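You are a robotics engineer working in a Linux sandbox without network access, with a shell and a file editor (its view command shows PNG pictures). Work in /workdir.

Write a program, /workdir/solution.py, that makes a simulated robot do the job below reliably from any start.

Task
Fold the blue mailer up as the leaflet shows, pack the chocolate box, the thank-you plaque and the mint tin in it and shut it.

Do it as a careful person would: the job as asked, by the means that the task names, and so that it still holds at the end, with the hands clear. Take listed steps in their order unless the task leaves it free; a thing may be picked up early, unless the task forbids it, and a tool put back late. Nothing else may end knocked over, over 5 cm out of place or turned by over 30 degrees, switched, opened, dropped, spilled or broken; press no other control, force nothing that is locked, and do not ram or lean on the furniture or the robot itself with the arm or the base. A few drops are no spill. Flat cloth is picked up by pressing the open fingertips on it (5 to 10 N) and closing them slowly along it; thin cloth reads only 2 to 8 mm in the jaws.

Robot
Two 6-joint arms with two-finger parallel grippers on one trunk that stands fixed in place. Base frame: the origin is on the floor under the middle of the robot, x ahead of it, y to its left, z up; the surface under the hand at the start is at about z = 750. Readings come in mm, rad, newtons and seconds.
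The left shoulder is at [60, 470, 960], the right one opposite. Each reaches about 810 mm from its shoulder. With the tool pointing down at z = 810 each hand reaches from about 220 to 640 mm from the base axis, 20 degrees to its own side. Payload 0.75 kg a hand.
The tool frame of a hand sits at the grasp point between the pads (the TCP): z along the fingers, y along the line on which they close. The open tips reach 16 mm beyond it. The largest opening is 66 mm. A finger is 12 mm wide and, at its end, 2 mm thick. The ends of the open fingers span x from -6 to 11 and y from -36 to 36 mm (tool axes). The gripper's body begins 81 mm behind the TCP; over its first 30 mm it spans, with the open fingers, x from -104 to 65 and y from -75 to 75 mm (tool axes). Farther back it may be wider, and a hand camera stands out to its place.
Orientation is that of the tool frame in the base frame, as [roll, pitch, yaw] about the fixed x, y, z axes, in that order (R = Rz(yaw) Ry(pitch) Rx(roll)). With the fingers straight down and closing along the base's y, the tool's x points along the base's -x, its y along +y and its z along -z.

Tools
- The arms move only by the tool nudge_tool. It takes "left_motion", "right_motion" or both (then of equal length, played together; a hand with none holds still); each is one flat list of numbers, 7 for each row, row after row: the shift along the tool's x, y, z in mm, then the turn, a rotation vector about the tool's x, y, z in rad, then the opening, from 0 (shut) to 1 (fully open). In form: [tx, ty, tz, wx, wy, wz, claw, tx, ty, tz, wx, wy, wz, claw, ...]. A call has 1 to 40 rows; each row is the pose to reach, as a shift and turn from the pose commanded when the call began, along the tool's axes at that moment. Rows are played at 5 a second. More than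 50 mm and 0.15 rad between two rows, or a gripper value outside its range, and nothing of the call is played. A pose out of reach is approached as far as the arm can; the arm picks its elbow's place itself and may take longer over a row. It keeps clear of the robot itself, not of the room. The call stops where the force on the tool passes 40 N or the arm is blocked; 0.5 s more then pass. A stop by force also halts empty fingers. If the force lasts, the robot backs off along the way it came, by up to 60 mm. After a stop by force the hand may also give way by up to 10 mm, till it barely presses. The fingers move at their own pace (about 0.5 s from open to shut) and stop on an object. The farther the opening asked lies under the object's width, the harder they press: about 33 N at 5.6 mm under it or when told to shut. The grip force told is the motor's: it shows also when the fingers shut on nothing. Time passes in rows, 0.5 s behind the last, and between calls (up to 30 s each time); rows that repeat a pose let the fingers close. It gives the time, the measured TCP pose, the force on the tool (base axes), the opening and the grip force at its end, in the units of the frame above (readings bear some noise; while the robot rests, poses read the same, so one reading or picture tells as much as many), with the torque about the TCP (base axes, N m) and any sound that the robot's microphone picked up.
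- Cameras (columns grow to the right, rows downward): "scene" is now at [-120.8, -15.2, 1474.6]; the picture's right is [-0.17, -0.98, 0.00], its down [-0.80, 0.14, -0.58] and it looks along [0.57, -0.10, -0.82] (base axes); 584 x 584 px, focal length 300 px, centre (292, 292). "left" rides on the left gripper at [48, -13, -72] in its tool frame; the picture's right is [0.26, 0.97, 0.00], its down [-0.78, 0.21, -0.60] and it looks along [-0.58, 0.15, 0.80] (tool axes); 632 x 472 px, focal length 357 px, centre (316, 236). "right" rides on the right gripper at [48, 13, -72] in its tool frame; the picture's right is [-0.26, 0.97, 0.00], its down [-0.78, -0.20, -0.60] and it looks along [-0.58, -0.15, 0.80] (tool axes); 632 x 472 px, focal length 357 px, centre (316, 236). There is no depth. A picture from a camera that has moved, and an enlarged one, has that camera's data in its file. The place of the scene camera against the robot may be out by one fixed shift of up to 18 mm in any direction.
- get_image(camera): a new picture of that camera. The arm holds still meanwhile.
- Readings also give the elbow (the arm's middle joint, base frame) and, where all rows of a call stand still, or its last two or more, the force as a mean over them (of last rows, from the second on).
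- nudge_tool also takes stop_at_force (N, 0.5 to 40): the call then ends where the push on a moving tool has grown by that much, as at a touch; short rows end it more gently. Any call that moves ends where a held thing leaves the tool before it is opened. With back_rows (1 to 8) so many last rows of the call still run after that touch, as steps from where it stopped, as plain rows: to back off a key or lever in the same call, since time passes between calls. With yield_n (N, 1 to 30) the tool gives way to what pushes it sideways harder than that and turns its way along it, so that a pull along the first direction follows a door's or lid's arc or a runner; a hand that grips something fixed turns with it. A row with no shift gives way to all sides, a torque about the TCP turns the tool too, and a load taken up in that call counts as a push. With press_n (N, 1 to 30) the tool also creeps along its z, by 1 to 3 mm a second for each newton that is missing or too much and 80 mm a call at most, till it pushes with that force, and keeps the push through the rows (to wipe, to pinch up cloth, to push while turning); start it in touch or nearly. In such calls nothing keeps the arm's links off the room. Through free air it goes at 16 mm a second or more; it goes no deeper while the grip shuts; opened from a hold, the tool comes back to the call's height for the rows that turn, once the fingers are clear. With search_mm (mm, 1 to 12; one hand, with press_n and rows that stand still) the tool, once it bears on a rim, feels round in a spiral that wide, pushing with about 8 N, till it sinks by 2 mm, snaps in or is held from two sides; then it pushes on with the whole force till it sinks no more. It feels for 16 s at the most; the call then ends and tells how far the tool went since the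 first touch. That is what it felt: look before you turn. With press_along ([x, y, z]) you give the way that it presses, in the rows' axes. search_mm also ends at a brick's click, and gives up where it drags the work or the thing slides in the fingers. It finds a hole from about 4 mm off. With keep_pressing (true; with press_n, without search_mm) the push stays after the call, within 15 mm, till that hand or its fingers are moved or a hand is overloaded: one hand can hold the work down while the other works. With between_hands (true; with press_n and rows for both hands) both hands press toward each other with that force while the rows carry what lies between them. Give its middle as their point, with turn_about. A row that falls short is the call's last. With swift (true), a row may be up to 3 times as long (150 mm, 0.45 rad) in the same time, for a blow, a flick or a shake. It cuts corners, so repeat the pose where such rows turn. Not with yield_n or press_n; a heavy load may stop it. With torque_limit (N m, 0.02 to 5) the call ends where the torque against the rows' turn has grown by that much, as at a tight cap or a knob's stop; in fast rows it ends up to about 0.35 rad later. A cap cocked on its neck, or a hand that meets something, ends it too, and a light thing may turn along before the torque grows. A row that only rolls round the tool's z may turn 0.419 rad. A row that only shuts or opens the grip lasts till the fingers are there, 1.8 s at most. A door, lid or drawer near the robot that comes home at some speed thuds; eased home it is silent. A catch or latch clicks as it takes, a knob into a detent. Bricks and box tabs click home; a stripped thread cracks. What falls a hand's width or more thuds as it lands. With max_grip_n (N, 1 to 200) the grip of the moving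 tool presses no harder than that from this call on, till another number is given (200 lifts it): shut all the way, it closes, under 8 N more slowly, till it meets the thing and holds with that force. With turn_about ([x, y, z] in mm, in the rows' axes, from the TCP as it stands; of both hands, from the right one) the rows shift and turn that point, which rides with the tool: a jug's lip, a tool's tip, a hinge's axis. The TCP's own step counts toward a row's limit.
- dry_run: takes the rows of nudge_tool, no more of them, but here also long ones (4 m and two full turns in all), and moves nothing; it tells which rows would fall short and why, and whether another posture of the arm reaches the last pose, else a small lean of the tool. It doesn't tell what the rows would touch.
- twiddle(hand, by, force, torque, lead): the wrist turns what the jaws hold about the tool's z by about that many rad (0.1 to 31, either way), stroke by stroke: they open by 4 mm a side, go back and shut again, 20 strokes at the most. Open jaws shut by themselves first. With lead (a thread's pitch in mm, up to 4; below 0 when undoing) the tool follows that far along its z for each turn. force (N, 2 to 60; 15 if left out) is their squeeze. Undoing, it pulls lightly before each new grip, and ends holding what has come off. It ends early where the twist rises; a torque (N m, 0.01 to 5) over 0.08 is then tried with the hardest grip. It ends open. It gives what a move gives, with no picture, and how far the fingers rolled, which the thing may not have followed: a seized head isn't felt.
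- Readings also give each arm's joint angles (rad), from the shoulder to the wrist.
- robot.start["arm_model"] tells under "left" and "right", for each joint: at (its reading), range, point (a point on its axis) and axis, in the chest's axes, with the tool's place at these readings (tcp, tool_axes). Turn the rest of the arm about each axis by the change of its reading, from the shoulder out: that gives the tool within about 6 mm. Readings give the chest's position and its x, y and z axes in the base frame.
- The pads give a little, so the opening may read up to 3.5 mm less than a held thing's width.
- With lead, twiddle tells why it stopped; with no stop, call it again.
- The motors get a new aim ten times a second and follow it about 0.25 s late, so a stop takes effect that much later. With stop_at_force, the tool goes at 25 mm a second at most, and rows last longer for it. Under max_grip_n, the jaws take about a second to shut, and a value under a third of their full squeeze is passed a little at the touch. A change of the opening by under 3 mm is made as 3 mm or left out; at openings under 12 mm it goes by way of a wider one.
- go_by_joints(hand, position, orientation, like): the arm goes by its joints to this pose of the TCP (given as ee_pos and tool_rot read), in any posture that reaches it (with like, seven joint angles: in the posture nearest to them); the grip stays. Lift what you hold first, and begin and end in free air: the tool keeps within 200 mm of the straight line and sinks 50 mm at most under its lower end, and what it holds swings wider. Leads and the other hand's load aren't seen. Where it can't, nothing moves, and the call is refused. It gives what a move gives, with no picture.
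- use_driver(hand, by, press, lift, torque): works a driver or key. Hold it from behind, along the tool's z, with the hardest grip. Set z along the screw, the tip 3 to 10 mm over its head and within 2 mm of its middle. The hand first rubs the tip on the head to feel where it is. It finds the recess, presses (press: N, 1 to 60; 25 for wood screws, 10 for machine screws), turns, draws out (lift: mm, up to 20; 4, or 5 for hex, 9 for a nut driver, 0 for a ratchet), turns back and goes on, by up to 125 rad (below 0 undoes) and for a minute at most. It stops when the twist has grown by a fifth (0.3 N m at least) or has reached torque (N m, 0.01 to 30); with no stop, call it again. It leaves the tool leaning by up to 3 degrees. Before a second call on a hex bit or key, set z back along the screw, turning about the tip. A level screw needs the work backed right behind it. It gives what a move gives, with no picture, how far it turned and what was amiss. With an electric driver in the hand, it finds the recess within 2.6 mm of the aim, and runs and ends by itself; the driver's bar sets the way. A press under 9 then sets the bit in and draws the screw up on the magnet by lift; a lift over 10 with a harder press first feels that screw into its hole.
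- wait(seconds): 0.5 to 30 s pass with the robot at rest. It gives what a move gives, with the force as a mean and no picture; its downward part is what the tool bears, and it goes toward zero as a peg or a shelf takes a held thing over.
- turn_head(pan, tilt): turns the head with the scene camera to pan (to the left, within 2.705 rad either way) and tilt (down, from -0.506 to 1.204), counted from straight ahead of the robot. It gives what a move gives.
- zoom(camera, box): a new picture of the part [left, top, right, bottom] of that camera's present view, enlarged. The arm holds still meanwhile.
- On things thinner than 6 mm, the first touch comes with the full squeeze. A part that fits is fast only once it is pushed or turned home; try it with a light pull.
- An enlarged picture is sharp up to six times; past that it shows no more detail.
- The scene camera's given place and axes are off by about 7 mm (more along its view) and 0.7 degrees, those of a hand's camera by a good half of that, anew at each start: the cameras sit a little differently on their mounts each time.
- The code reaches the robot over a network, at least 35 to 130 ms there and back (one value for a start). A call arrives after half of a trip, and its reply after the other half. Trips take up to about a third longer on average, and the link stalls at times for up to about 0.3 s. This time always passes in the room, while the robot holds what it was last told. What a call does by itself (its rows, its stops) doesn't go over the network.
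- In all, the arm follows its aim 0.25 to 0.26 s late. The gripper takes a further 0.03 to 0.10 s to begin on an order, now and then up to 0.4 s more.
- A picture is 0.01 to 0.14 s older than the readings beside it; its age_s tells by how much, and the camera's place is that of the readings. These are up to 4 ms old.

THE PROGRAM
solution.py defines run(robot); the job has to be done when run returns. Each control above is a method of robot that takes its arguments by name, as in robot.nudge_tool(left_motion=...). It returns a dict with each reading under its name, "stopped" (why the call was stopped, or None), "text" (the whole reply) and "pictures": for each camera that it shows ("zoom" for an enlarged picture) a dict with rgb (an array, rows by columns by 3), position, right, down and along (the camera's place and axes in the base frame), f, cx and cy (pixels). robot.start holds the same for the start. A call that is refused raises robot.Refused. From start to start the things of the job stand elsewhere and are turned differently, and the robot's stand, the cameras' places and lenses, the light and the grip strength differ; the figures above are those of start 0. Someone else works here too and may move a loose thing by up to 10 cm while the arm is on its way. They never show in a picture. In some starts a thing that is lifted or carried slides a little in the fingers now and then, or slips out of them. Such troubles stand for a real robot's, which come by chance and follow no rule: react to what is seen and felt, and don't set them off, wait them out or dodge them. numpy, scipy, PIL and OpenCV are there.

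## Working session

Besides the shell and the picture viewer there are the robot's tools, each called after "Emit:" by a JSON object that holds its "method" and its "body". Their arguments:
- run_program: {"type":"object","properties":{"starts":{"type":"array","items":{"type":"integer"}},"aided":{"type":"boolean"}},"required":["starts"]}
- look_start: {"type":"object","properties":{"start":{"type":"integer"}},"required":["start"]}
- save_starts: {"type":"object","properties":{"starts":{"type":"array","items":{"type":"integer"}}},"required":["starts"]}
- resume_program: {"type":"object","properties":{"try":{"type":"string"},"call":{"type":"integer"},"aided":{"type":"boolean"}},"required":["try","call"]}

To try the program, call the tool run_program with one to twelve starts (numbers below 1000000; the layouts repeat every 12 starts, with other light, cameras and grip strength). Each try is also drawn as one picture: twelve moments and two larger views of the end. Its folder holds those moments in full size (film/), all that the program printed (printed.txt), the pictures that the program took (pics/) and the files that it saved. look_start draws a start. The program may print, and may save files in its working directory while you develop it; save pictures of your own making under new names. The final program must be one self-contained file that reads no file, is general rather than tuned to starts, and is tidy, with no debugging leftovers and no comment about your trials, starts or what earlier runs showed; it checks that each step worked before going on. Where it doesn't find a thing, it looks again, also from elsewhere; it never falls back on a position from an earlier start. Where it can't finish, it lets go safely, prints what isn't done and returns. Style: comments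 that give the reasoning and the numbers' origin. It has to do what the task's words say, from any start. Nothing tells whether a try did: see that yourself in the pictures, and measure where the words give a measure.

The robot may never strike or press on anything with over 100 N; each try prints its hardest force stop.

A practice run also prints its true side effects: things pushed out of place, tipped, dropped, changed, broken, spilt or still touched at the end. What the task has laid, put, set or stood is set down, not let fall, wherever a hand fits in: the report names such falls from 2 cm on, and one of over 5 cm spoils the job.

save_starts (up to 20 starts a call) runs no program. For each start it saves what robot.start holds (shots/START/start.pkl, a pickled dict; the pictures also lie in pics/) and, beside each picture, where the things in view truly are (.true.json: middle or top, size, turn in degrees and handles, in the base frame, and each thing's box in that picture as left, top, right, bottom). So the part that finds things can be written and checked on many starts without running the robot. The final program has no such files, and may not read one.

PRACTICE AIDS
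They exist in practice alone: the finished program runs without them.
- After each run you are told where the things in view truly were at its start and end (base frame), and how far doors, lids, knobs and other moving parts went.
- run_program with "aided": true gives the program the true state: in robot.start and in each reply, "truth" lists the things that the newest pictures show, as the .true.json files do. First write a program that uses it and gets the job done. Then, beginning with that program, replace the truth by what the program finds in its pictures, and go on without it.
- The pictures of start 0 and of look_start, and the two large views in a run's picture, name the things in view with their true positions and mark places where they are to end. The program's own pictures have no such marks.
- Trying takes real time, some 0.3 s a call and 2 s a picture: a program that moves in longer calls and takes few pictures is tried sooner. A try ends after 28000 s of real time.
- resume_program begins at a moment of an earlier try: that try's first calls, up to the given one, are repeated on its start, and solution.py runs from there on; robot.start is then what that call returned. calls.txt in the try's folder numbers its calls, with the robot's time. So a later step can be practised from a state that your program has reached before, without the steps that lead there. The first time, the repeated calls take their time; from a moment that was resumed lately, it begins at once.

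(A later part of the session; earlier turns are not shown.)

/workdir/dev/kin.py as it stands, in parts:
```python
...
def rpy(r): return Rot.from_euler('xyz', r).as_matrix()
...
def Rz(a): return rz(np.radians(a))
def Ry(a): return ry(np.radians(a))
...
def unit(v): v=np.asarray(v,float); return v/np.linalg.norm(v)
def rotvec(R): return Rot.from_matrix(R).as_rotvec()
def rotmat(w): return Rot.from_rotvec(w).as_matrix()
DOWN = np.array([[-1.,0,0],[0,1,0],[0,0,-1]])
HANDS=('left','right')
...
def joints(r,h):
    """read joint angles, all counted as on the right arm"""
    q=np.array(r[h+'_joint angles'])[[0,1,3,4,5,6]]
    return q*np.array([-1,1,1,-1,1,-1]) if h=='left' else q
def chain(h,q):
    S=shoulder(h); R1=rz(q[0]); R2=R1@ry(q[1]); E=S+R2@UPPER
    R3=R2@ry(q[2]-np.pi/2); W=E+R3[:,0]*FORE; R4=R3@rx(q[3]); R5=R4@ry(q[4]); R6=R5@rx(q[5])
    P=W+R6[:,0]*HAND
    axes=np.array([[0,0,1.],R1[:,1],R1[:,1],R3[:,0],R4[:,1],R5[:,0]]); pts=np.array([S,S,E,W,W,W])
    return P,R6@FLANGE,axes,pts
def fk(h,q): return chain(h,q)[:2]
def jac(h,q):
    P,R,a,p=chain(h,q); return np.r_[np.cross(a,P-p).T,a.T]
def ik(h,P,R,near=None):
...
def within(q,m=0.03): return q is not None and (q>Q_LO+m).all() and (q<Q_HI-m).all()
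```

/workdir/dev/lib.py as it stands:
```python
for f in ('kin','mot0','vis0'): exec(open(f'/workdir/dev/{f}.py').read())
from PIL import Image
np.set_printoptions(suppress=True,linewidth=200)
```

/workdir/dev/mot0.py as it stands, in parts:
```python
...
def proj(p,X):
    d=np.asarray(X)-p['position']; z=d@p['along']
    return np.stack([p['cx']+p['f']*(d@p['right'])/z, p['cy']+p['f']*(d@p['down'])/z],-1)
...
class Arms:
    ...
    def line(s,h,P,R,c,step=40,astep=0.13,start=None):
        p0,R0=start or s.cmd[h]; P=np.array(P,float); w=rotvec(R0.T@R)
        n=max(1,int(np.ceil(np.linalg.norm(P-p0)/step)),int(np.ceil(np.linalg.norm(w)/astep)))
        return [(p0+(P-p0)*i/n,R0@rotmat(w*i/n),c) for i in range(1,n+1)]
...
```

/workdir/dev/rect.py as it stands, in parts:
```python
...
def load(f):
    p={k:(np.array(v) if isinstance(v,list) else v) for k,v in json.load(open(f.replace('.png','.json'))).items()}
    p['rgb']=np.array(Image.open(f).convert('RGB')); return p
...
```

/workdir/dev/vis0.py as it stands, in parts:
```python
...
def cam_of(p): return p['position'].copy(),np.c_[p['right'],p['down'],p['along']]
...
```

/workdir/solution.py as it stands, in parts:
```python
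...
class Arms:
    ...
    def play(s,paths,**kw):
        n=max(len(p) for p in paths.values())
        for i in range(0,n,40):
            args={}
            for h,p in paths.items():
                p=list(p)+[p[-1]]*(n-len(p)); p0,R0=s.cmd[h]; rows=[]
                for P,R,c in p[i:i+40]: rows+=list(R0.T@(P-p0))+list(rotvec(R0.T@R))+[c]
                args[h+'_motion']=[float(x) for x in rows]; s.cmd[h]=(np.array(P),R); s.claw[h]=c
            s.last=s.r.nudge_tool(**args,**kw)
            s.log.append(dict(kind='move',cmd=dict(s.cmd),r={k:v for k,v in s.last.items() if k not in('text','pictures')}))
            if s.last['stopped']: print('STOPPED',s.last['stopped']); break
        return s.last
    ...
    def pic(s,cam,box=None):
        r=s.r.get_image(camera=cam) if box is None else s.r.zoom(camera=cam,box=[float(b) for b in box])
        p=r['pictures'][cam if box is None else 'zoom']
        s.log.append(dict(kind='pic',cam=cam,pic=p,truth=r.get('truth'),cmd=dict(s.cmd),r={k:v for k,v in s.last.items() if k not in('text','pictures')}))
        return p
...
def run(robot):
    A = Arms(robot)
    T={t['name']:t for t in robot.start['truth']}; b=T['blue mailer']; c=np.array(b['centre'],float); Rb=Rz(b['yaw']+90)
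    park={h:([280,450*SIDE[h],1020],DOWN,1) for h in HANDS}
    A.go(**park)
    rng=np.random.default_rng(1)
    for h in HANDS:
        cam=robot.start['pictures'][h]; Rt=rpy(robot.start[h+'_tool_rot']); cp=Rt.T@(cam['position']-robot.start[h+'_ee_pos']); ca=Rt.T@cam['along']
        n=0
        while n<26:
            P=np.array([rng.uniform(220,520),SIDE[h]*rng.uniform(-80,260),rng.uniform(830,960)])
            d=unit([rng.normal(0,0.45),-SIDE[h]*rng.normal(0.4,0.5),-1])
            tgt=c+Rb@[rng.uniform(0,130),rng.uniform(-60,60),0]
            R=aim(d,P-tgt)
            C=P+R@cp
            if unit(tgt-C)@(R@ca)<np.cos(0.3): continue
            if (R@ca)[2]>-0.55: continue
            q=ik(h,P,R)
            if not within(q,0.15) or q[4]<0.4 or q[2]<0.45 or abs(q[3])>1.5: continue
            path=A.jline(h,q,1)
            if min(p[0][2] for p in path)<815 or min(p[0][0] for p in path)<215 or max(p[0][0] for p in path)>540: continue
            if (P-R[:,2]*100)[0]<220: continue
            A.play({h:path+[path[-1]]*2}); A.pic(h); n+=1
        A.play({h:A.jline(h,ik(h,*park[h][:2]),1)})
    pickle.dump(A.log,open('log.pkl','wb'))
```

View /tmp/a.png

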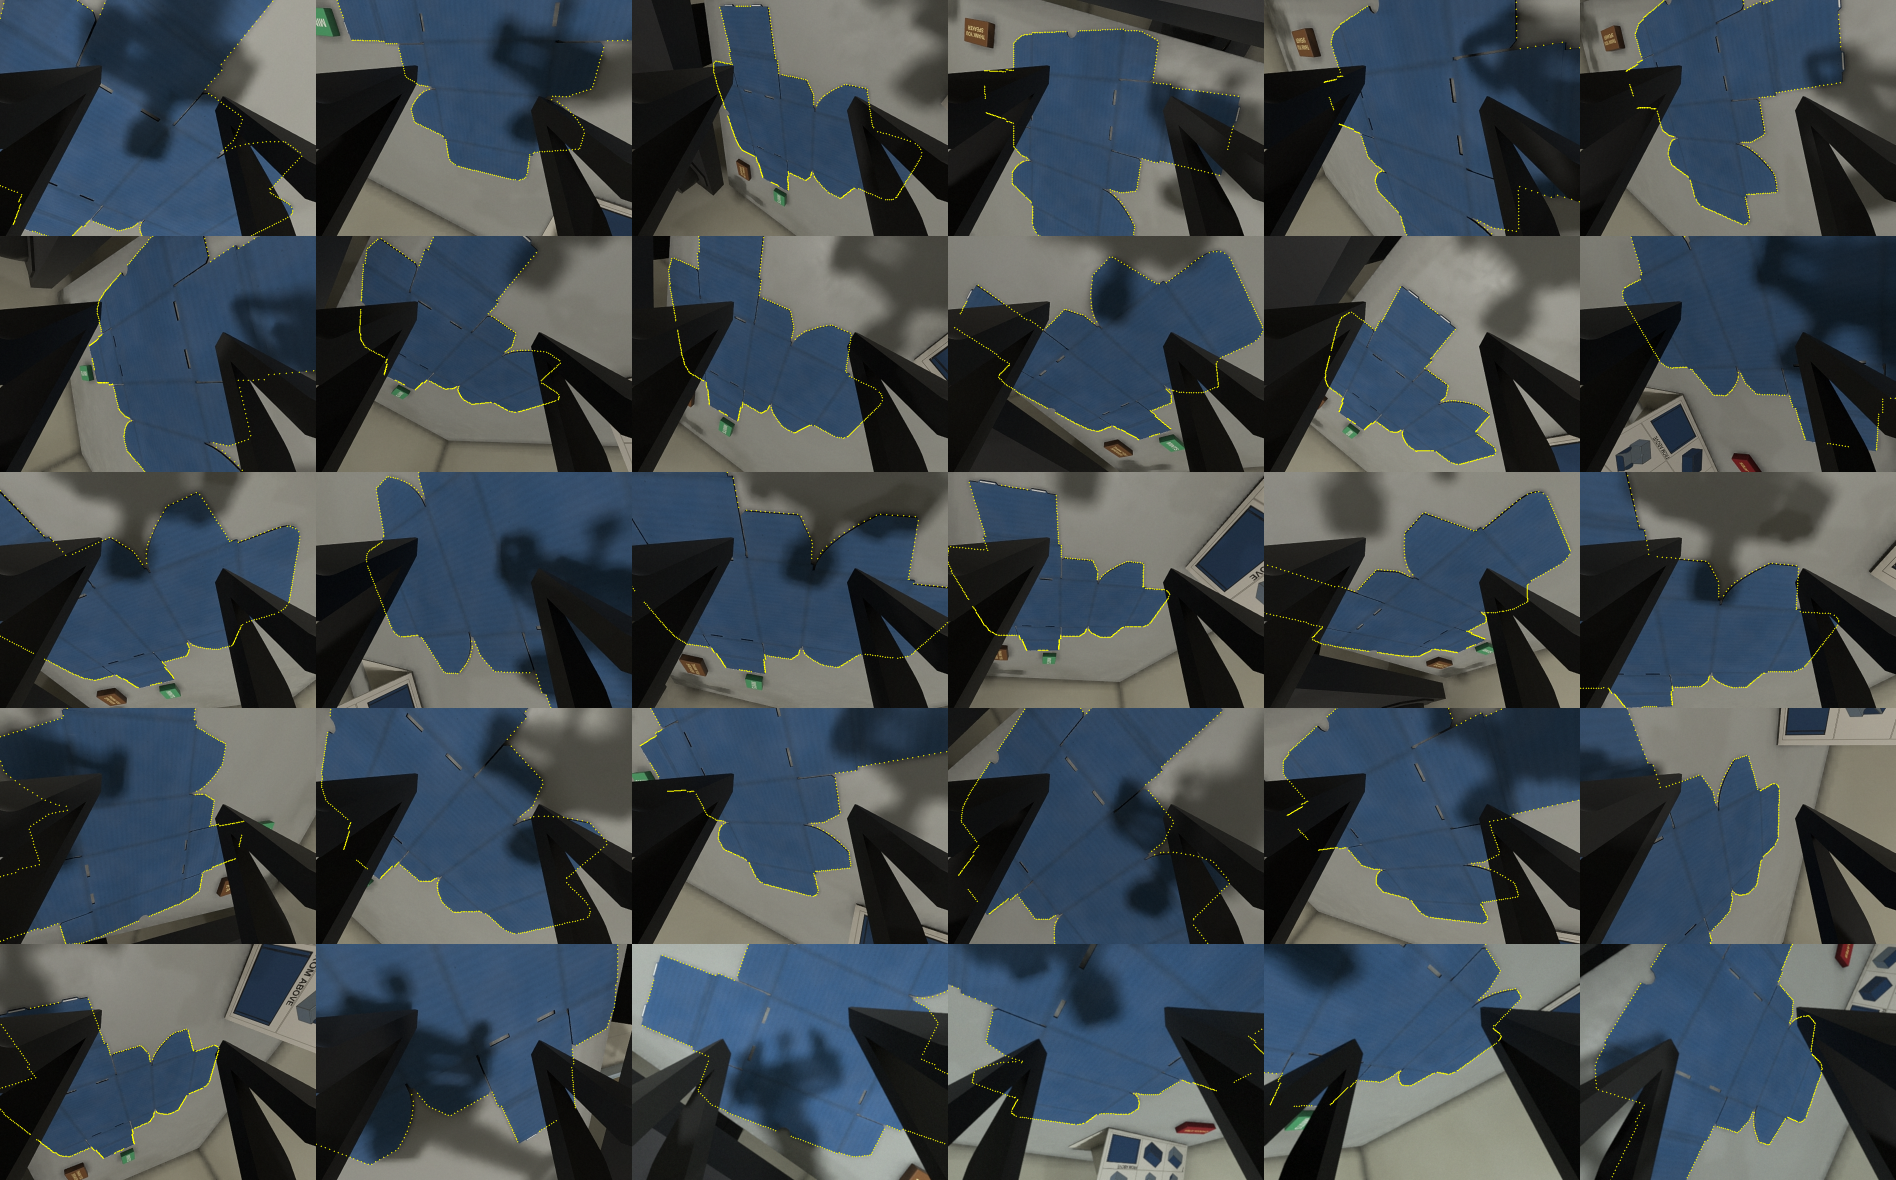

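```bash
cd /workdir; cat > /tmp/t2.py <<'EOF'
exec(open('dev/lib.py').read())
out=pickle.load(open('/tmp/fit5.pkl','rb'))
def grav(h,q):
    P,R,a,p=chain(h,q); S,E,W=p[0],p[2],p[3]
    bodies=[(0.79,S+(E-S)*0.69,2),(0.32,E+(W-E)*0.35,3),(0.41,E+(W-E)*0.84,4),(0.115,W+R[:,2]*46,5),(0.42,P+R@[-30,0,-106],6),(0.174,P+R@[0,0,-55],6)]
    t=np.zeros(6)
    for m,c,k in bodies:
        for j in range(k): t[j]+=a[j]@np.cross((c-p[j])/1000,[0,0,-9.81*m])
    return t
for h in HANDS:
    D=[o for o in out if o[0]['cam']==h and np.linalg.norm(o[1]-o[0]['pic']['position'])<30]
    rows=[]
    for e,C,R,info in D:
        P0=np.array(e['r'][h+'_ee_pos']);R0=rpy(e['r'][h+'_tool_rot']); q=ik(h,P0,R0,joints(e['r'],h)); C0,Rc0=cam_of(e['pic'])
        qc=ik(h,*e['cmd'][h],q)
        rows.append((q,R0.T@(C0-P0),R0.T@Rc0,C,R,grav(h,q),qc-q,np.linalg.cholesky(np.linalg.inv(info['cov']+np.diag([.1,.1,.1,.01,.01,.01]))).T))
    cp=np.mean([r[1] for r in rows],0); cR=Rot.from_matrix([r[2] for r in rows]).mean().as_matrix()
    print(h,'mount',cp.round(2),np.std([r[1] for r in rows],0).round(2))
    for name,use in [('off',(0,0,0)),('off+flex',(1,0,0)),('off+flex+lash',(1,1,0)),('all',(1,1,1))]:
        def res(x,raw=False):
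            r=[]
            for q,_,_,C,R,t,dq,Wt in rows:
                qq=q+np.radians(x[:6]+use[0]*x[12:18]*t+use[1]*x[18:24]*np.tanh(t/0.02)+use[2]*x[24:30]*np.sign(dq))
                P,Rt=fk(h,qq); Cm=P+Rt@(cp+x[6:9]); Rm=Rt@rotmat(np.radians(x[9:12]))@cR
                Cm=Cm+x[30:33]
                d=np.r_[C-Cm,rotvec(R@Rm.T)*100]
                r.append(d if raw else Wt@d)
            return np.array(r) if raw else np.r_[np.ravel(r),x[:30]*0.05,x[30:]*0.7]
        s=least_squares(res,np.zeros(33),loss='soft_l1'); x=s.x; r=res(x,True)
        print(name,'rms',np.sqrt((r**2).mean(0)).round(2),'\n off',x[:6].round(2),'cam',x[6:12].round(2),'\n flex',x[12:18].round(2),'lash',x[18:24].round(2),'dir',x[24:30].round(2),'shift',x[30:].round(1))
    print(np.c_[r,[ro[5] for ro in rows],np.degrees([ro[6] for ro in rows])].round(2)[:14])
EOF
python3 /tmp/t2.py
```

```text
left mount [ 48.03 -12.8  -71.62] [0.3  0.28 0.2 ]
off rms [0.59 0.55 0.71 0.17 0.23 0.14] 
 off [-1.09 -0.31  0.58  2.97  0.67 -1.64] cam [-3.1  -1.08  2.8   0.26  0.04 -0.04] 
 flex [ 0. -0.  0. -0.  0. -0.] lash [-0. -0.  0. -0.  0. -0.] dir [ 0. -0.  0. -0.  0.  0.] shift [ 5.5 -1.8 -0.9]
off+flex rms [0.6  0.56 0.71 0.17 0.24 0.13] 
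 off [-1.11 -0.07  0.16  2.97  0.61 -1.63] cam [-3.12 -1.03  2.98  0.27  0.04 -0.08] 
 flex [-0.   -0.02  0.12  0.03 -0.05 -0.61] lash [ 0. -0.  0.  0. -0.  0.] dir [-0. -0. -0.  0. -0. -0.] shift [ 5.3 -1.6 -0.2]
off+flex+lash rms [0.6  0.57 0.72 0.16 0.24 0.12] 
 off [-1.11 -0.03  0.06  2.97  0.62 -1.63] cam [-3.12 -1.02  2.99  0.27  0.03 -0.08] 
 flex [-0.   -0.02  0.13 -0.    0.06  0.33] lash [ 0.   -0.03  0.06  0.01 -0.02 -0.05] dir [-0.  0.  0. -0.  0. -0.] shift [ 5.3 -1.5 -0.2]
all rms [0.59 0.56 0.63 0.17 0.25 0.12] 
 off [-1.11 -0.04  0.12  2.96  0.58 -1.64] cam [-3.14 -1.04  2.82  0.27  0.02 -0.07] 
 flex [-0.   -0.02  0.1   0.02 -0.01 -0.46] lash [-0.   -0.04  0.12 -0.01 -0.01 -0.04] dir [ 0.   -0.04 -0.03  0.03 -0.01 -0.02] shift [ 5.3 -1.6 -0.1]
[[ 1.13  0.35  0.77  0.01  0.32 -0.12  0.    7.26  3.15  0.07  0.07 -0.01 -0.04  0.56 -0.47 -0.26  0.07  0.08]
 [ 0.93 -1.34  1.52  0.41  0.73  0.25  0.    7.86  3.65  0.12  0.25 -0.05  0.11  0.62 -0.78  0.1  -0.11 -0.21]
 [-0.56  0.07 -1.1  -0.04 -0.03  0.14  0.    8.19  3.23  0.37 -0.19 -0.06 -0.3   0.4  -0.66  0.57  0.34  0.1 ]
 [ 0.57 -0.18  0.6  -0.08  0.06  0.02  0.    5.44  3.23  0.29  0.04 -0.07 -0.19 -0.27  0.01 -0.34 -0.13 -0.38]
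 [ 0.08  0.49  0.01  0.02  0.15 -0.18  0.    5.99  2.62  0.17 -0.13 -0.09 -0.36  0.39  0.67 -0.01 -0.31  0.04]
 [ 0.11 -0.25  0.06 -0.16 -0.09 -0.1   0.    5.32  2.93  0.34 -0.08 -0.08 -0.01 -0.26 -0.98  0.63  0.15 -0.52]
 [-0.02  0.47 -0.17 -0.01 -0.06  0.02  0.    6.37  2.52  0.38 -0.3  -0.1  -0.03  1.04 -0.46 -0.22  0.07  0.84]
 [ 0.61 -0.26 -0.25 -0.13  0.17 -0.01  0.    4.47  3.23  0.18  0.23 -0.03 -0.43 -0.53  0.39  0.49 -0.21 -0.44]
 [-0.59 -0.03 -0.71  0.04  0.04  0.09  0.    7.65  3.31  0.33 -0.08 -0.05 -0.24  0.37 -0.43  0.36  0.04  0.02]
 [-0.86  0.38 -0.29 -0.04 -0.01  0.09  0.    8.68  3.37  0.21 -0.05 -0.   -0.17 -0.06  0.3   0.5  -0.28  0.27]
 [ 0.58 -0.75  0.03 -0.01  0.08 -0.04  0.    4.02  3.05  0.28 -0.   -0.05  0.45 -0.08  0.28  0.34  0.01 -0.19]
 [-0.01 -0.37  0.5   0.18  0.38 -0.02  0.    8.87  3.5  -0.27  0.07 -0.04  0.12  0.49 -0.7  -0.06  0.18  0.04]
 [ 0.08  0.28 -0.12 -0.   -0.01  0.05  0.    7.51  3.32  0.17  0.13  0.01  0.12 -1.07  0.23  0.16 -0.    0.1 ]
 [ 0.46 -1.3   1.18  0.31  0.54  0.22  0.    7.57  3.31 -0.2   0.24 -0.07  0.03  0.48  0.51 -0.22 -0.6   0.04]]
right mount [ 48.35  13.07 -71.98] [0.7  0.63 0.37]
off rms [0.87 0.7  0.68 0.19 0.25 0.22] 
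 off [ 1.77  0.34 -0.35 -6.45 -0.26  1.83] cam [-4.59  0.95  4.75  0.19 -0.05  0.01] 
 flex [ 0. -0. -0.  0.  0. -0.] lash [ 0.  0. -0. -0. -0. -0.] dir [-0.  0.  0.  0.  0. -0.] shift [-3.2  6.3 -1. ]
off+flex rms [0.88 0.66 0.67 0.2  0.26 0.21] 
 off [ 1.81  0.18 -0.27 -6.44 -0.29  1.86] cam [-4.63  0.96  5.17  0.17 -0.06  0.03] 
 flex [-0.    0.01  0.    0.24  0.24 -0.4 ] lash [-0.  0.  0. -0.  0.  0.] dir [-0.  0. -0.  0.  0.  0.] shift [-2.8  6.3 -0.7]
off+flex+lash rms [0.88 0.66 0.66 0.21 0.25 0.2 ] 
 off [ 1.81  0.1  -0.15 -6.44 -0.29  1.87] cam [-4.61  0.96  5.17  0.17 -0.06  0.03] 
 flex [ 0.    0.01  0.01  0.33  0.1  -0.98] lash [-0.    0.1  -0.15 -0.03  0.02  0.04] dir [ 0.  0.  0.  0.  0. -0.] shift [-2.7  6.2 -0.7]
all rms [0.85 0.67 0.64 0.2  0.27 0.2 ] 
 off [ 1.81  0.12 -0.13 -6.39 -0.31  1.87] cam [-4.57  0.97  4.99  0.18 -0.06  0.03] 
 flex [ 0.    0.01  0.    0.24  0.18 -1.27] lash [ 0.    0.12 -0.13 -0.01 -0.    0.05] dir [ 0.01 -0.01 -0.03 -0.06 -0.04  0.01] shift [-2.7  6.3 -0.7]
[[-0.99 -0.33  0.22  0.18 -0.69 -0.21  0.    6.53  3.38  0.06  0.17  0.01  0.05  0.28 -0.79  0.5  -0.17 -0.4 ]
 [-0.76 -0.04  0.96 -0.31 -0.02 -0.    0.    5.59  3.01 -0.13  0.23  0.01 -0.05 -0.94  0.29  0.59 -0.09 -0.31]
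 [-0.99 -0.39 -0.2  -0.06 -0.02 -0.35  0.    6.83  3.16  0.33  0.02  0.03  0.02  0.07 -0.6   0.6   0.16 -0.18]
 [ 0.2  -0.26 -0.02  0.09  0.04  0.15  0.    3.94  3.11 -0.27 -0.05  0.09 -0.14 -0.36  0.12  0.78  0.4  -0.29]
 [ 0.15  0.44 -0.04  0.1  -0.05 -0.07  0.    5.06  3.29 -0.13  0.19  0.05  0.17  0.49 -0.75  0.25  0.43  0.1 ]
 [ 1.04  0.16 -0.45  0.02  0.02 -0.08  0.    5.48  3.34  0.01  0.23  0.02  0.04  0.09 -0.35  0.74  0.12 -0.43]
 [ 0.87  0.24  0.34  0.    0.34 -0.06  0.    7.07  3.19 -0.08 -0.13  0.01 -0.09  0.08 -0.31  0.69  0.19 -0.4 ]
 [ 1.74 -2.53  0.06  0.28  0.33  0.39  0.    5.37  2.54  0.24 -0.16 -0.06  0.06 -1.09  0.09  0.55 -0.75 -0.45]
 [-0.87  0.5  -0.73  0.04  0.07  0.14  0.    7.84  3.35 -0.24 -0.08  0.03  0.08  0.33 -0.43  0.42  0.26 -0.18]
 [-0.2   0.05  0.51 -0.03 -0.23 -0.2   0.    8.12  3.27 -0.06  0.   -0.01  0.07  0.01  0.44  0.23 -0.34 -0.39]
 [ 1.21 -0.07 -0.36  0.08  0.04  0.28  0.    4.99  2.93 -0.19  0.14 -0.   -0.11 -0.76 -0.07  0.55  0.3  -0.01]
 [-0.06  0.64  0.23 -0.1  -0.12  0.03  0.    6.73  3.05 -0.36 -0.2   0.06  0.16  0.43 -0.46  0.54  0.28  0.21]
 [-0.27 -0.03  0.21 -0.17 -0.02 -0.01  0.    8.04  3.09  0.25 -0.13 -0.05  0.03 -0.27 -0.15  0.36 -0.17  0.13]
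 [-0.03  0.57  0.4  -0.09 -0.28  0.08  0.    7.25  3.03 -0.22 -0.09  0.01  0.06  0.16 -0.1   0.21 -0.2  -0.18]]
```

```bash
cd /workdir; cat > /tmp/t3.py <<'EOF'
exec(open('dev/lib.py').read())
log=pickle.load(open('runs/005_start2/log.pkl','rb'))
for h in HANDS:
    prev=None;D=[]
    for e in log:
        if e['kind']!='move': continue
        r=e['r']; q=ik(h,np.array(r[h+'_ee_pos']),rpy(r[h+'_tool_rot']),joints(r,h)); qc=ik(h,*e['cmd'][h],q)
        if prev is not None and np.abs(qc-prev).max()>0.01:
            tau=jac(h,q).T@np.r_[np.array(r[h+'_contact_force'])/1000,r[h+'_torque']]
            D.append((np.degrees(qc-prev),np.degrees(qc-q),tau,q))
        prev=qc
    D=np.array(D)
    for j in range(6):
        s=np.sign(D[:,0,j]); ok=np.abs(D[:,0,j])>2
        k=np.polyfit(D[:,1,j],D[:,2,j],1)
        print(h,j,'lag+',D[ok&(s>0),1,j].mean().round(2),D[ok&(s>0),1,j].std().round(2),'lag-',D[ok&(s<0),1,j].mean().round(2),D[ok&(s<0),1,j].std().round(2),'Nm/rad',(k[0]*57.3).round(1),k[1].round(2),'res',(D[:,2,j]-np.polyval(k,D[:,1,j])).std().round(3), 'tau+',D[ok&(s>0),2,j].mean().round(2),D[ok&(s>0),2,j].std().round(2),'tau-',D[ok&(s<0),2,j].mean().round(2),D[ok&(s<0),2,j].std().round(2))
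    if h=='left': print(D[:12,:3].reshape(12,-1).round(2))
EOF
python3 /tmp/t3.py
```

```text
left 0 lag+ -0.02 0.24 lag- -0.13 0.15 Nm/rad -34.7 -0.12 res 0.869 tau+ -0.53 0.66 tau- 0.43 0.86
left 1 lag+ 0.47 0.23 lag- -0.49 0.27 Nm/rad 21.1 0.56 res 0.883 tau+ 0.79 1.12 tau- 0.26 0.54
left 2 lag+ 0.26 0.26 lag- -0.47 0.3 Nm/rad -236.8 0.09 res 2.074 tau+ -2.24 0.84 tau- 3.16 0.77
left 3 lag+ 0.34 0.43 lag- 0.1 0.3 Nm/rad 3.3 0.05 res 0.271 tau+ -0.01 0.25 tau- 0.1 0.28
left 4 lag+ 0.05 0.16 lag- -0.11 0.32 Nm/rad 55.7 0.57 res 1.946 tau+ 1.91 1.49 tau- -0.58 1.56
left 5 lag+ 0.09 0.28 lag- -0.28 0.28 Nm/rad 0.8 0.0 res 0.041 tau+ 0.0 0.03 tau- 0.0 0.05
[[ -49.7    58.75  -39.2    -6.95  -15.5     7.58   -0.04    0.56   -0.47   -0.26    0.07    0.08   -0.36    0.95    3.48    0.09    2.32   -0.02]
 [   7.2     1.42  -17.82  -12.78   -3.05  -41.08    0.11    0.62   -0.78    0.1    -0.11   -0.21   -0.62    0.98    3.03    0.28    2.28    0.03]
 [  24.85   11.26  -18.91   -3.76   44.43  105.52   -0.3     0.4    -0.66    0.57    0.34    0.1    -0.76    0.9     3.15    0.42    2.66   -0.02]
 [ -23.02  -35.34   62.13  -24.43  -53.78  -88.16   -0.19   -0.27    0.01   -0.34   -0.13   -0.38    0.97    0.2    -2.54   -0.39   -1.49    0.08]
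 [  -4.67   13.39    8.66  -31.75  -24.83   53.86   -0.36    0.39    0.67   -0.01   -0.31    0.04    0.45   -1.58   -1.56   -0.26    0.06    0.06]
 [  21.17  -11.47   -3.97   29.39   27.55  -15.63   -0.01   -0.26   -0.98    0.63    0.15   -0.52   -0.34    1.93    1.36    0.37   -0.32   -0.07]
 [  -3.58   17.84   -6.32  -17.57    4.4    23.65   -0.03    1.04   -0.46   -0.22    0.07    0.84   -1.65   -0.35    2.1     0.71    1.31    0.03]
 [  -9.61  -29.81   13.33   45.7   -16.95  -14.72   -0.43   -0.53    0.39    0.49   -0.21   -0.44    0.49    0.11   -2.31   -0.17   -1.3    -0.01]
 [  15.35   35.73  -55.7     1.45   46.49   22.92   -0.24    0.37   -0.43    0.36    0.04    0.02   -0.87    1.31    3.46    0.29    2.17    0.01]
 [  -6.89   15.72  -30.26   13.24    4.07   50.34   -0.17   -0.06    0.3     0.5    -0.28    0.27   -0.01    2.42    4.29    0.15    3.74   -0.05]
 [   4.62  -53.65   87.21  -17.81  -29.82  -60.62    0.45   -0.08    0.28    0.34    0.01   -0.19    0.52    0.17   -1.86   -0.11   -1.42    0.03]
 [ -35.74   55.47  -83.47   41.68    8.13 -176.27    0.12    0.49   -0.7    -0.06    0.18    0.04    1.73    2.04    4.13    0.02    3.59   -0.04]]
right 0 lag+ 0.08 0.1 lag- 0.01 0.13 Nm/rad 66.4 -0.08 res 0.625 tau+ -0.09 0.62 tau- 0.01 0.68
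right 1 lag+ 0.17 0.19 lag- -0.87 0.24 Nm/rad -20.9 0.37 res 0.738 tau+ 0.28 0.85 tau- 0.64 0.5
right 2 lag+ 0.34 0.23 lag- -0.44 0.19 Nm/rad -213.0 0.09 res 1.164 tau+ -1.65 0.53 tau- 2.14 0.81
right 3 lag+ 0.62 0.34 lag- 0.31 0.25 Nm/rad 2.6 0.06 res 0.222 tau+ 0.04 0.25 tau- 0.12 0.19
right 4 lag+ 0.18 0.17 lag- -0.13 0.28 Nm/rad 88.7 0.27 res 1.314 tau+ 1.43 0.82 tau- -0.45 1.17
right 5 lag+ -0.05 0.25 lag- -0.36 0.18 Nm/rad -1.6 -0.01 res 0.043 tau+ -0.01 0.04 tau- 0.01 0.04
```

```bash
cd /workdir; cat > /tmp/t4.py <<'EOF'
exec(open('dev/lib.py').read())
log=pickle.load(open('runs/004_start2/log.pkl','rb'))
off=np.radians([-1.09,-0.31,0.58,2.97,0.67,-1.64]); sh=np.array([5.5,-1.8,-0.9])
ims=[]
for k,ax in ((1,0),(3,1),(4,1)):
    r,z=log[k]; p=z['pictures']['zoom']; h='left'
    q=ik(h,np.array(r[h+'_ee_pos']),rpy(r[h+'_tool_rot']),joints(r,h)); P,R=fk(h,q+off); P=P+sh
    s=4; a=np.arange(-115,85,1/s); zz=np.arange(-170,30,1/s); A,Z=np.meshgrid(a,zz,indexing='ij')
    X=P+A[...,None]*R[:,ax]+Z[...,None]*R[:,2]
    qq=proj(p,X).astype(np.float32)-0.5
    im=cv2.remap(p['rgb'],qq[...,0],qq[...,1],cv2.INTER_CUBIC); im=(255*(im/255.)**0.55).astype(np.uint8)
    for v in range(-160,30,20): x=int((v+170)*s); cv2.line(im,(x,0),(x,800),(255,255,0),1); cv2.putText(im,str(v),(x+2,12),0,0.4,(255,0,0))
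    for v in range(-100,85,20): y=int((v+115)*s); cv2.line(im,(0,y),(800,y),(255,255,0),1); cv2.putText(im,str(v),(2,y-2),0,0.4,(255,0,0))
    ims.append(im)
Image.fromarray(np.hstack(ims)).save('/tmp/a.png')
EOF
python3 /tmp/t4.py
```

```text
(no output)
```

View /tmp/a.png

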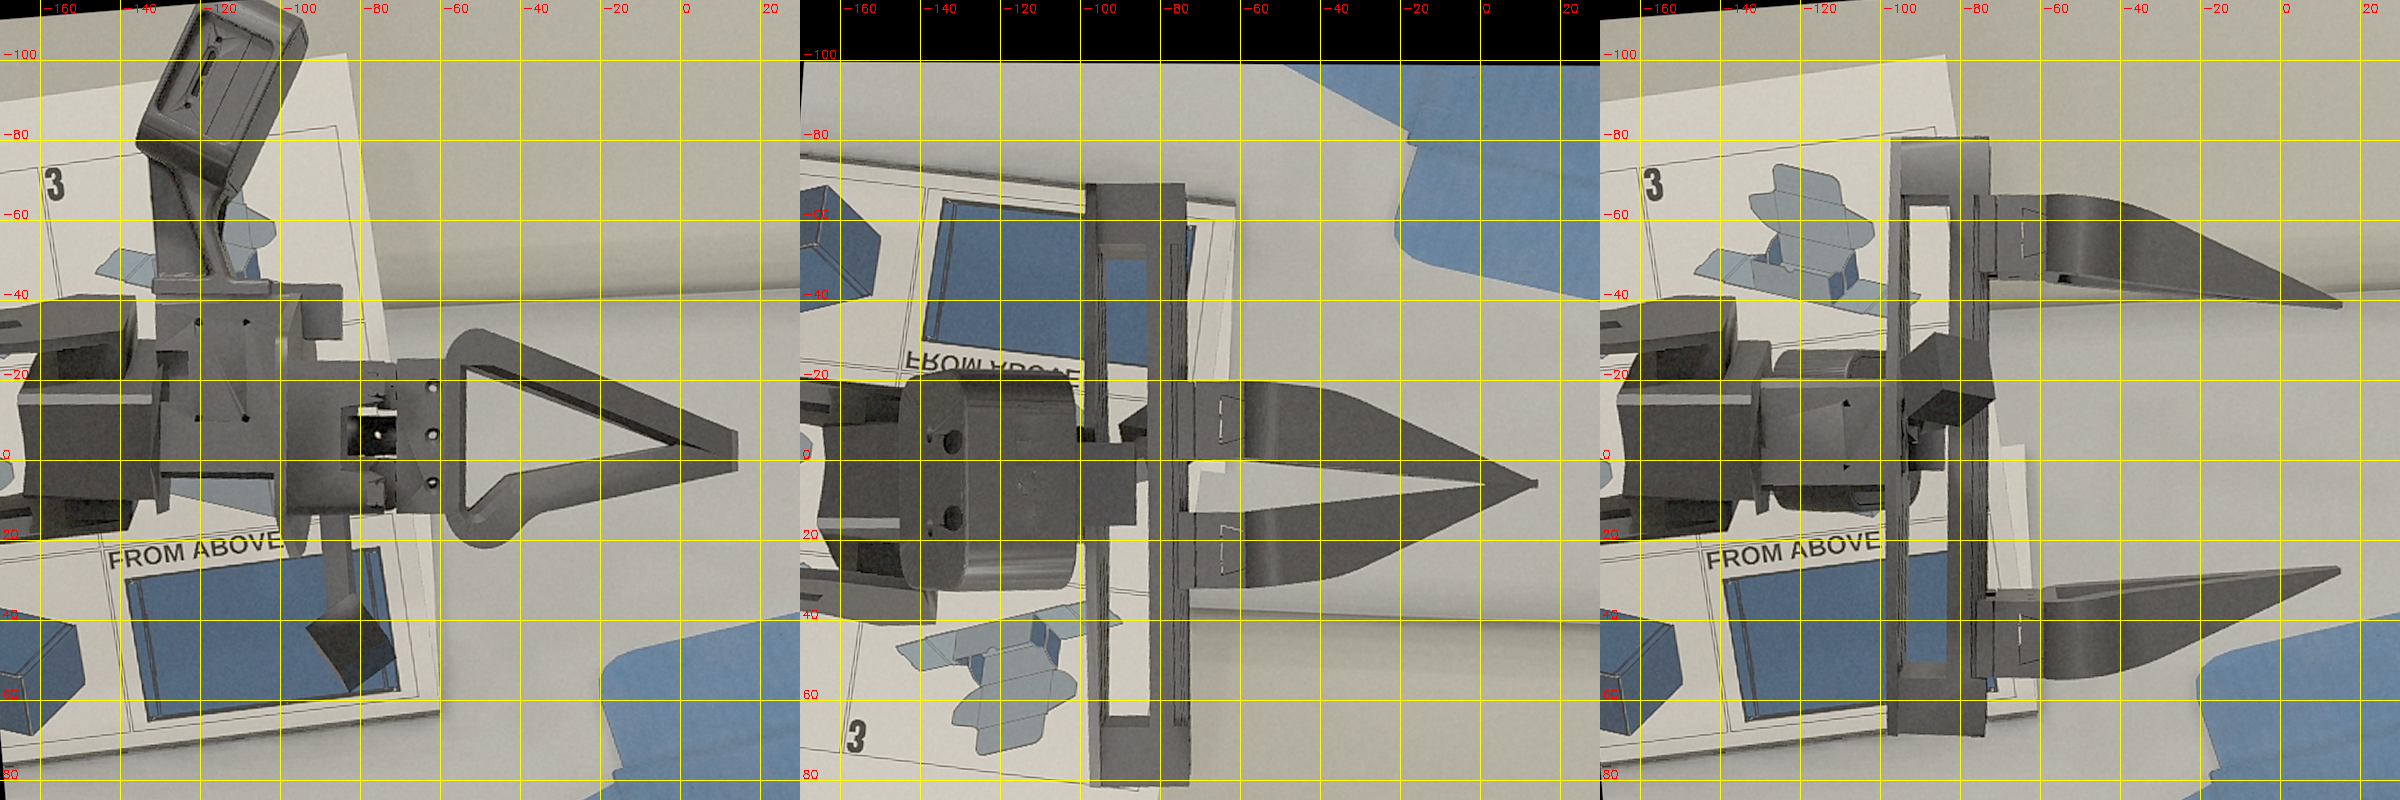

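```bash
cd /workdir; cat > dev/mot1.py <<'EOF'
import cv2
TIP=np.array([3.6,0,15.4]); TABLE=750.
LAG=np.radians([0.07,0.47,0.40,0.15,0.1,0.15])
def proj(p,X):
    d=np.asarray(X)-p['position']; z=d@p['along']
    return np.stack([p['cx']+p['f']*(d@p['right'])/z, p['cy']+p['f']*(d@p['down'])/z],-1)
def aim(direction,xhint):
    z=unit(direction); x=unit(np.asarray(xhint,float)-z*(z@xhint)); return np.c_[x,np.cross(z,x),z]
def tool(h,az,tilt,roll=0):
    """fingers lean by tilt from straight down, pointing toward azimuth az; roll 0: rail level, hand camera underneath"""
    return Rz(az)@Ry(-tilt)@DOWN@Rz(roll)
class Dev:
    def __init__(s, robot, state=None):
        s.r = robot; s.last = robot.start; s.log=[]; s.n=0
        s.cmd = {h: (np.array(robot.start[h+'_ee_pos']), rpy(robot.start[h+'_tool_rot'])) for h in HANDS}
        s.claw = {h: robot.start[h+'_width']/66 for h in HANDS}
        s.off={'left':np.radians([-1.09,-0.31,0.58,2.97,0.67,-1.64]),'right':np.radians([1.77,0.34,-0.35,-6.45,-0.26,1.83])}
        s.shift={'left':np.array([5.5,-1.8,-0.9]),'right':np.array([-3.2,6.3,-1.])}
        s.qw={h:joints(s.last,h) for h in HANDS}; s.dir={h:np.zeros(6) for h in HANDS}
        s.c=np.zeros(3); s.Rb=np.eye(3)
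        if state: s.__dict__.update(pickle.loads(state))
    def state(s): return pickle.dumps({k:getattr(s,k) for k in ('cmd','claw','qw','dir','c','Rb','n','off','shift')})
    def call(s,name,**kw):
        r=getattr(s.r,name)(**kw); s.n+=1
        if 'left_ee_pos' in r: s.last=r
        return r
    def note(s,**kw): s.log.append(dict(n=s.n,state=s.state(),r={k:v for k,v in s.last.items() if k not in('text','pictures')},**kw))
    def box(s,c,yaw): s.c=np.array([c[0],c[1],TABLE]); s.Rb=Rz(yaw)
    def qread(s,h): return ik(h,np.array(s.last[h+'_ee_pos']),rpy(s.last[h+'_tool_rot']),joints(s.last,h))
    def tip_of(s,h,q):
        P,R=fk(h,q+s.off[h]); return s.Rb.T@(P+s.shift[h]+R@TIP-s.c), s.Rb.T@R
    def at(s,h): return s.tip_of(h,s.qread(h))
    def want(s,h): return s.tip_of(h,s.qw[h])
    def solve(s,h,T,R,near):
        R=s.Rb@R; q=ik(h,s.c+s.Rb@np.asarray(T,float)-R@TIP-s.shift[h],R,near+s.off[h])
        if q is None or not within(q-s.off[h],0.02): raise RuntimeError(f'{h} cannot reach {np.round(T)} {q}')
        return q-s.off[h]
    def sync(s,h,T,R):
        q=s.solve(h,T,R,s.qw[h]); P,Rr=fk(h,q)
        like=q*(np.array([-1,1,1,-1,1,-1]) if h=='left' else 1)
        s.call('go_by_joints',hand=h,position=[float(x) for x in P],orientation=[float(x) for x in Rot.from_matrix(Rr).as_euler('xyz')],like=[float(x) for x in np.insert(like,2,0)])
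        s.dir[h]=np.sign(q-s.qw[h]); s.qw[h]=q; s.cmd[h]=(P,Rr); s.note(kind='sync')
    def run(s,kw={},**ways):
        """ways: hand -> list of (tip, R, claw, rows); rows may be None"""
        paths={}
        for h,way in ways.items():
            T0,R0=s.want(h); q=s.qw[h]; path=[]
            for T,R,c,*n in way:
                T=np.array(T,float); R=R0 if R is None else R; w=rotvec(R0.T@R)
                n=n[0] if n else max(1,int(np.ceil(np.linalg.norm(T-T0)/30)),int(np.ceil(np.linalg.norm(w)/0.11)))
                for i in range(1,n+1):
                    q=s.solve(h,T0+(T-T0)*i/n,R0@rotmat(w*i/n),q); path.append((q,c))
                T0,R0=T,R
            paths[h]=path
        n=max(len(p) for p in paths.values())
        for i in range(0,n,40):
            args={}
            for h,p in paths.items():
                p=list(p)+[p[-1]]*(n-len(p)); p0,R0=s.cmd[h]; rows=[]
                for q,c in p[i:i+40]:
                    s.dir[h]=np.clip(s.dir[h]+(q-s.qw[h])/np.radians(0.15),-1,1); s.qw[h]=q
                    P,R=fk(h,q+LAG*s.dir[h])
                    rows+=list(R0.T@(P-p0))+list(rotvec(R0.T@R))+[c]
                args[h+'_motion']=[float(x) for x in rows]; s.cmd[h]=(P,R); s.claw[h]=c
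            s.call('nudge_tool',**args,**kw); s.note(kind='move',hands=list(paths))
            extra=[l for l in s.last['text'].split('\n') if 'sound' in l or 'hear' in l or 'click' in l]
            if extra: print(s.n,extra)
            if s.last['stopped']: print('STOPPED',s.last['stopped']); break
        return s.last
    def pic(s,cam,box=None):
        r=s.call('get_image',camera=cam) if box is None else s.call('zoom',camera=cam,box=[float(b) for b in box])
        p=r['pictures'][cam if box is None else 'zoom']
        if cam=='scene' and box is None: s.scene=p
        s.note(kind='pic',cam=cam,pic=p,truth=r.get('truth')); s.truth=r.get('truth') or []
        return p
    def view(s,at=(0,0,30),half=200,tag=''):
        if not hasattr(s,'scene'): s.pic('scene')
        X=s.c+s.Rb@np.array(at,float); q=proj(s.scene,X); w=half*s.scene['f']/((X-s.scene['position'])@s.scene['along'])
        s.pic('scene',[q[0]-w,q[1]-w,q[0]+w,q[1]+w]); s.angles(tag)
    def angles(s,tag=''):
        short=lambda n:''.join(w[0] for w in n.split()[2:]) if 'lid' not in n else n[12:].replace('left ','l').replace('right ','r').replace('lid wing','wing')
        out=[f"{short(t['name'])}={t['now']:.0f}" for t in sorted(s.truth,key=lambda t:t['name']) if 'now' in t]
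        b=[f"box {t['centre']} {t['yaw']+90} tilt {t['tilt']}" for t in s.truth if t['name']=='blue mailer']
        print(f'[{s.n}]',tag,*b,*out)
    def show(s,tag='',hands=HANDS):
        for h in hands:
            T,R=s.at(h); Tw,Rw=s.want(h)
            print(f'[{s.n}]',tag,h[0],'tip',T.round(1),'err',(T-Tw).round(1),'rot',np.degrees(rotvec(R@Rw.T)).round(1),'F',(s.Rb.T@s.last[h+'_contact_force']).round(1),'w',s.last[h+'_width'])
def run(robot):
    np.set_printoptions(suppress=True,linewidth=200)
    D=Dev(robot,STATE)
    try: main(D)
    finally: pickle.dump(D.log,open('log.pkl','wb'))
EOF
cat > dev/mk.py <<'EOF'
import sys,pickle,glob
exp=sys.argv[1]; state=None
if len(sys.argv)>2:
    d=glob.glob(f'/workdir/runs/{int(sys.argv[2]):03d}_*')[0]; log=pickle.load(open(d+'/log.pkl','rb')); n=int(sys.argv[3])
    e=[e for e in log if e['n']==n][-1]; state=e['state']; print(d,n,e['kind'])
open('/workdir/solution.py','w').write(open('/workdir/dev/kin.py').read()+open('/workdir/dev/mot1.py').read()+f'STATE={state!r}\n'+open(exp).read())
EOF
cat > /tmp/e.py <<'EOF'
def main(D):
    D.call('turn_head',pan=0.,tilt=0.95)
    D.box([346,-65],15.8)
    RL=tool('left',-70,35); RR=tool('right',50,35)
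    D.sync('left',[0,75,100],RL); D.show()
    D.sync('right',[0,-75,100],RR); D.show()
    D.run(left=[([0,75,12],RL,0)],right=[([0,-75,12],RR,0)]); D.show()
    for z in (6,3,0,-3,-6,-10):
        D.run(left=[([0,75,z],RL,0,2)],right=[([0,-75,z],RR,0,2)]); D.show(z)
    D.view()
    L=[];R=[]
    for f in np.linspace(0,1,16)[1:]:
        c=D.Rb.T@np.array([44,65,0.])*f; M=Rz(-15.8*f)
        L.append((c+M@[0,75,-10],M@RL,0,1)); R.append((c+M@[0,-75,-10],M@RR,0,1))
    D.run(left=L,right=R); D.box([390,0],0); D.show('dragged')
    D.view()
    D.run(left=[([0,75,40],RL,0)],right=[([0,-75,40],RR,0)]); D.show()
    D.view()
EOF
python3 dev/mk.py /tmp/e.py
```

```text
(no output)
```

Emit:
{"method": "run_program", "body": {"starts": [2], "aided": true}}

```text
start 2: the program crashed; ended at 14 s after 14 calls; force stops 1, the hardest at 40 N; side effects: gift box is still touched; picture: runs/006_start2/film.png
truly, at the start (base frame, mm): blue mailer middle [346.0, -65.0, 751.0], turned -74.0 degrees; chocolate box middle [434.0, 375.0, 758.0], turned -63.0 degrees; blue mailer inside top [350.0, -64.0, 753.0], turned -74.0 degrees; thank-you plaque middle [287.0, -351.0, 758.0], turned -83.0 degrees; mint tin middle [449.0, -361.0, 758.0], turned -79.0 degrees; blue mailer left outer wall middle [309.0, 66.0, 751.0], turned to -0.0 degrees (shut 90.0, open 0.0); blue mailer left back ear middle [402.0, 76.0, 751.0], turned to 0.0 degrees (shut 90.0, open 0.0); blue mailer right inner wall middle [405.0, -274.0, 751.0], turned to 0.0 degrees (shut 90.0, open 0.0); blue mailer left wall top middle [297.0, 105.0, 751.0], turned to 0.0 degrees (shut 90.0, open 0.0); blue mailer back wall middle [436.0, -39.0, 751.0], turned to -0.0 degrees (shut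 90.0, open 0.0); blue mailer right wall top middle [394.0, -235.0, 751.0], turned to 0.0 degrees (shut 90.0, open 0.0); blue mailer left inner wall middle [286.0, 144.0, 751.0], turned to 0.0 degrees (shut 90.0, open 0.0); blue mailer left front ear middle [224.0, 25.0, 751.0], turned to -0.0 degrees (shut 90.0, open 0.0); blue mailer left lid wing middle [493.0, 96.0, 751.0], turned to 0.0 degrees (shut 90.0, open 0.0); blue mailer front wall middle [256.0, -91.0, 751.0], turned to -0.0 degrees (shut 90.0, open 0.0); blue mailer right outer wall middle [383.0, -196.0, 751.0], turned to -0.0 degrees (shut 90.0, open 0.0)
truly, at the end (base frame, mm): blue mailer middle [351.0, -60.0, 751.0], turned -75.0 degrees; chocolate box middle [434.0, 375.0, 758.0], turned -63.0 degrees; blue mailer inside top [354.0, -59.0, 753.0], turned -75.0 degrees; thank-you plaque middle [287.0, -351.0, 758.0], turned -83.0 degrees; mint tin middle [449.0, -361.0, 758.0], turned -79.0 degrees; blue mailer left outer wall middle [316.0, 72.0, 752.0], turned to 0.0 degrees (shut 90.0, open 0.0); blue mailer right outer wall middle [385.0, -191.0, 751.0], turned to 0.0 degrees (shut 90.0, open 0.0); blue mailer left wall top middle [305.0, 111.0, 752.0], turned to -0.0 degrees (shut 90.0, open 0.0); blue mailer left back ear middle [409.0, 80.0, 752.0], turned to 0.0 degrees (shut 90.0, open 0.0); blue mailer right back ear middle [471.0, -152.0, 751.0], turned to 0.0 degrees (shut 90.0, open 0.0); blue mailer left front ear middle [230.0, 33.0, 752.0], turned to 0.0 degrees (shut 90.0, open 0.0); blue mailer right wall top middle [396.0, -231.0, 751.0], turned to 0.0 degrees (shut 90.0, open 0.0); blue mailer right front ear middle [292.0, -200.0, 751.0], turned to 0.0 degrees (shut 90.0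, open 0.0); blue mailer back wall middle [442.0, -36.0, 751.0], turned to 0.0 degrees (shut 90.0, open 0.0); blue mailer front wall middle [260.0, -84.0, 752.0], turned to 0.0 degrees (shut 90.0, open 0.0); blue mailer left inner wall middle [295.0, 150.0, 752.0], turned to -0.0 degrees (shut 90.0, open 0.0)
truly, parts that move: blue mailer left outer wall turns from 90 (shut) to 0 (open) degrees: -0 at the start, -0 to -0 on the way, 0 at the end; blue mailer left back ear turns from 90 (shut) to 0 (open) degrees: 0 at the start, 0 to 0 on the way, 0 at the end; blue mailer right inner wall turns from 90 (shut) to 0 (open) degrees: 0 at the start, 0 to 0 on the way, 0 at the end; blue mailer left wall top turns from 90 (shut) to 0 (open) degrees: 0 at the start, 0 to 0 on the way, -0 at the end; blue mailer back wall turns from 90 (shut) to 0 (open) degrees: -0 at the start, -0 to -0 on the way, 0 at the end; blue mailer right wall top turns from 90 (shut) to 0 (open) degrees: 0 at the start, 0 to 0 on the way, 0 at the end; blue mailer left inner wall turns from 90 (shut) to 0 (open) degrees: 0 at the start, 0 to 0 on the way, -0 at the end; blue mailer left front ear turns from 90 (shut) to 0 (open) degrees: -0 at the start, -0 to -0 on the way, 0 at the end
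1 15.7 21.9] w 0.0
[6] 3 r tip [ -0.6 -75.7   5.5] err [-0.6 -0.7  2.5] rot [0.3 0.1 0. ] F [-13.5  -7.5  22.3] w 0.0
[7] 0 l tip [ 1.8 75.1  6.2] err [1.8 0.1 6.2] rot [-0.2 -0.3  0.2] F [-2.7 15.7 23.3] w 0.0
[7] 0 r tip [  1.6 -74.3   5.6] err [1.6 0.7 5.6] rot [ 0.6 -0.3 -0.2] F [-14.   -8.2  23.2] w 0.0
[8] -3 l tip [ 2.4 73.2  6.3] err [ 2.4 -1.8  9.3] rot [-0.4 -0.4  0.2] F [-3.4 17.1 24.7] w 0.0
[8] -3 r tip [  2.6 -73.9   5.3] err [2.6 1.1 8.3] rot [ 0.5 -0.6 -0.3] F [-17.3 -10.   26.6] w 0.0
[9] -6 l tip [ 3.2 70.2  6.7] err [ 3.2 -4.8 12.7] rot [-1.2 -0.3  0.3] F [-4.1 16.3 25. ] w 0.0
[9] -6 r tip [  4.6 -72.9   5.1] err [ 4.6  2.1 11.1] rot [ 0.7 -0.9 -0.2] F [-17.5  -9.5  31.4] w 0.0
STOPPED stopped in row 2 (right hand): the force on the tool passed its limit at 40 N (the readings are from after the stop); the commanded pose is now the measured one
[10] -10 l tip [ 2.7 68.5  7. ] err [ 2.7 -6.5 17. ] rot [-1.7 -0.3  0.1] F [-0.  -0.1  2.8] w 0.0
[10] -10 r tip [  5.4 -70.9   6.2] err [ 5.4  4.1 16.2] rot [ 1.2 -1.  -0.2] F [0.1 0.1 0.6] w 0.3
[12]  box [347.0, -66.0, 751.0] 16.0 tilt 0 bw=0 fw=0 lbe=0 lfe=0 liw=-0 low=0 lwt=-0 rbe=0 rfe=0 row=0 rwt=-0
[13] dragged l tip [-50.8  14.7   8.7] err [-50.8 -60.3  18.7] rot [-1.9 -0.6 12.6] F [ 0.6 -4.9 -2.7] w 0.0
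[13] dragged r tip [ -13.4 -118.5    7.3] err [-13.4 -43.5  17.3] rot [ 1.1 -1.  11.4] F [-3.8 -3.8  3.8] w 0.0
[14]  box [351.0, -60.0, 751.0] 15.0 tilt 0 bw=0 fw=0 lbe=0 lfe=0 liw=-0 low=0 lwt=-0 rbe=0 rfe=0 row=0 rwt=0
Traceback (most recent call last):
  File "solution.py", line 143, in run
    try: main(D)
         ~~~~^^^
  File "solution.py", line 162, in main
    D.run(left=[([0,75,40],RL,0)],right=[([0,-75,40],RR,0)]); D.show()
    ~~~~~^^^^^^^^^^^^^^^^^^^^^^^^^^^^^^^^^^^^^^^^^^^^^^^^^^^
  File "solution.py", line 103, in run
    q=s.solve(h,T0+(T-T0)*i/n,R0@rotmat(w*i/n),q); path.append((q,c))
  File "solution.py", line 87, in solve
    if q is None or not within(q-s.off[h],0.02): raise RuntimeError(f'{h} cannot reach {np.round(T)} {q}')
                                                 ^^^^^^^^^^^^^^^^^^^^^^^^^^^^^^^^^^^^^^^^^^^^^^^^^^^^^^^^^
RuntimeError: right cannot reach [ -0. -75.  15.] [ 0.85888692  0.5589285   1.93090068  3.33231457 -0.04169806 -3.34343904]
```

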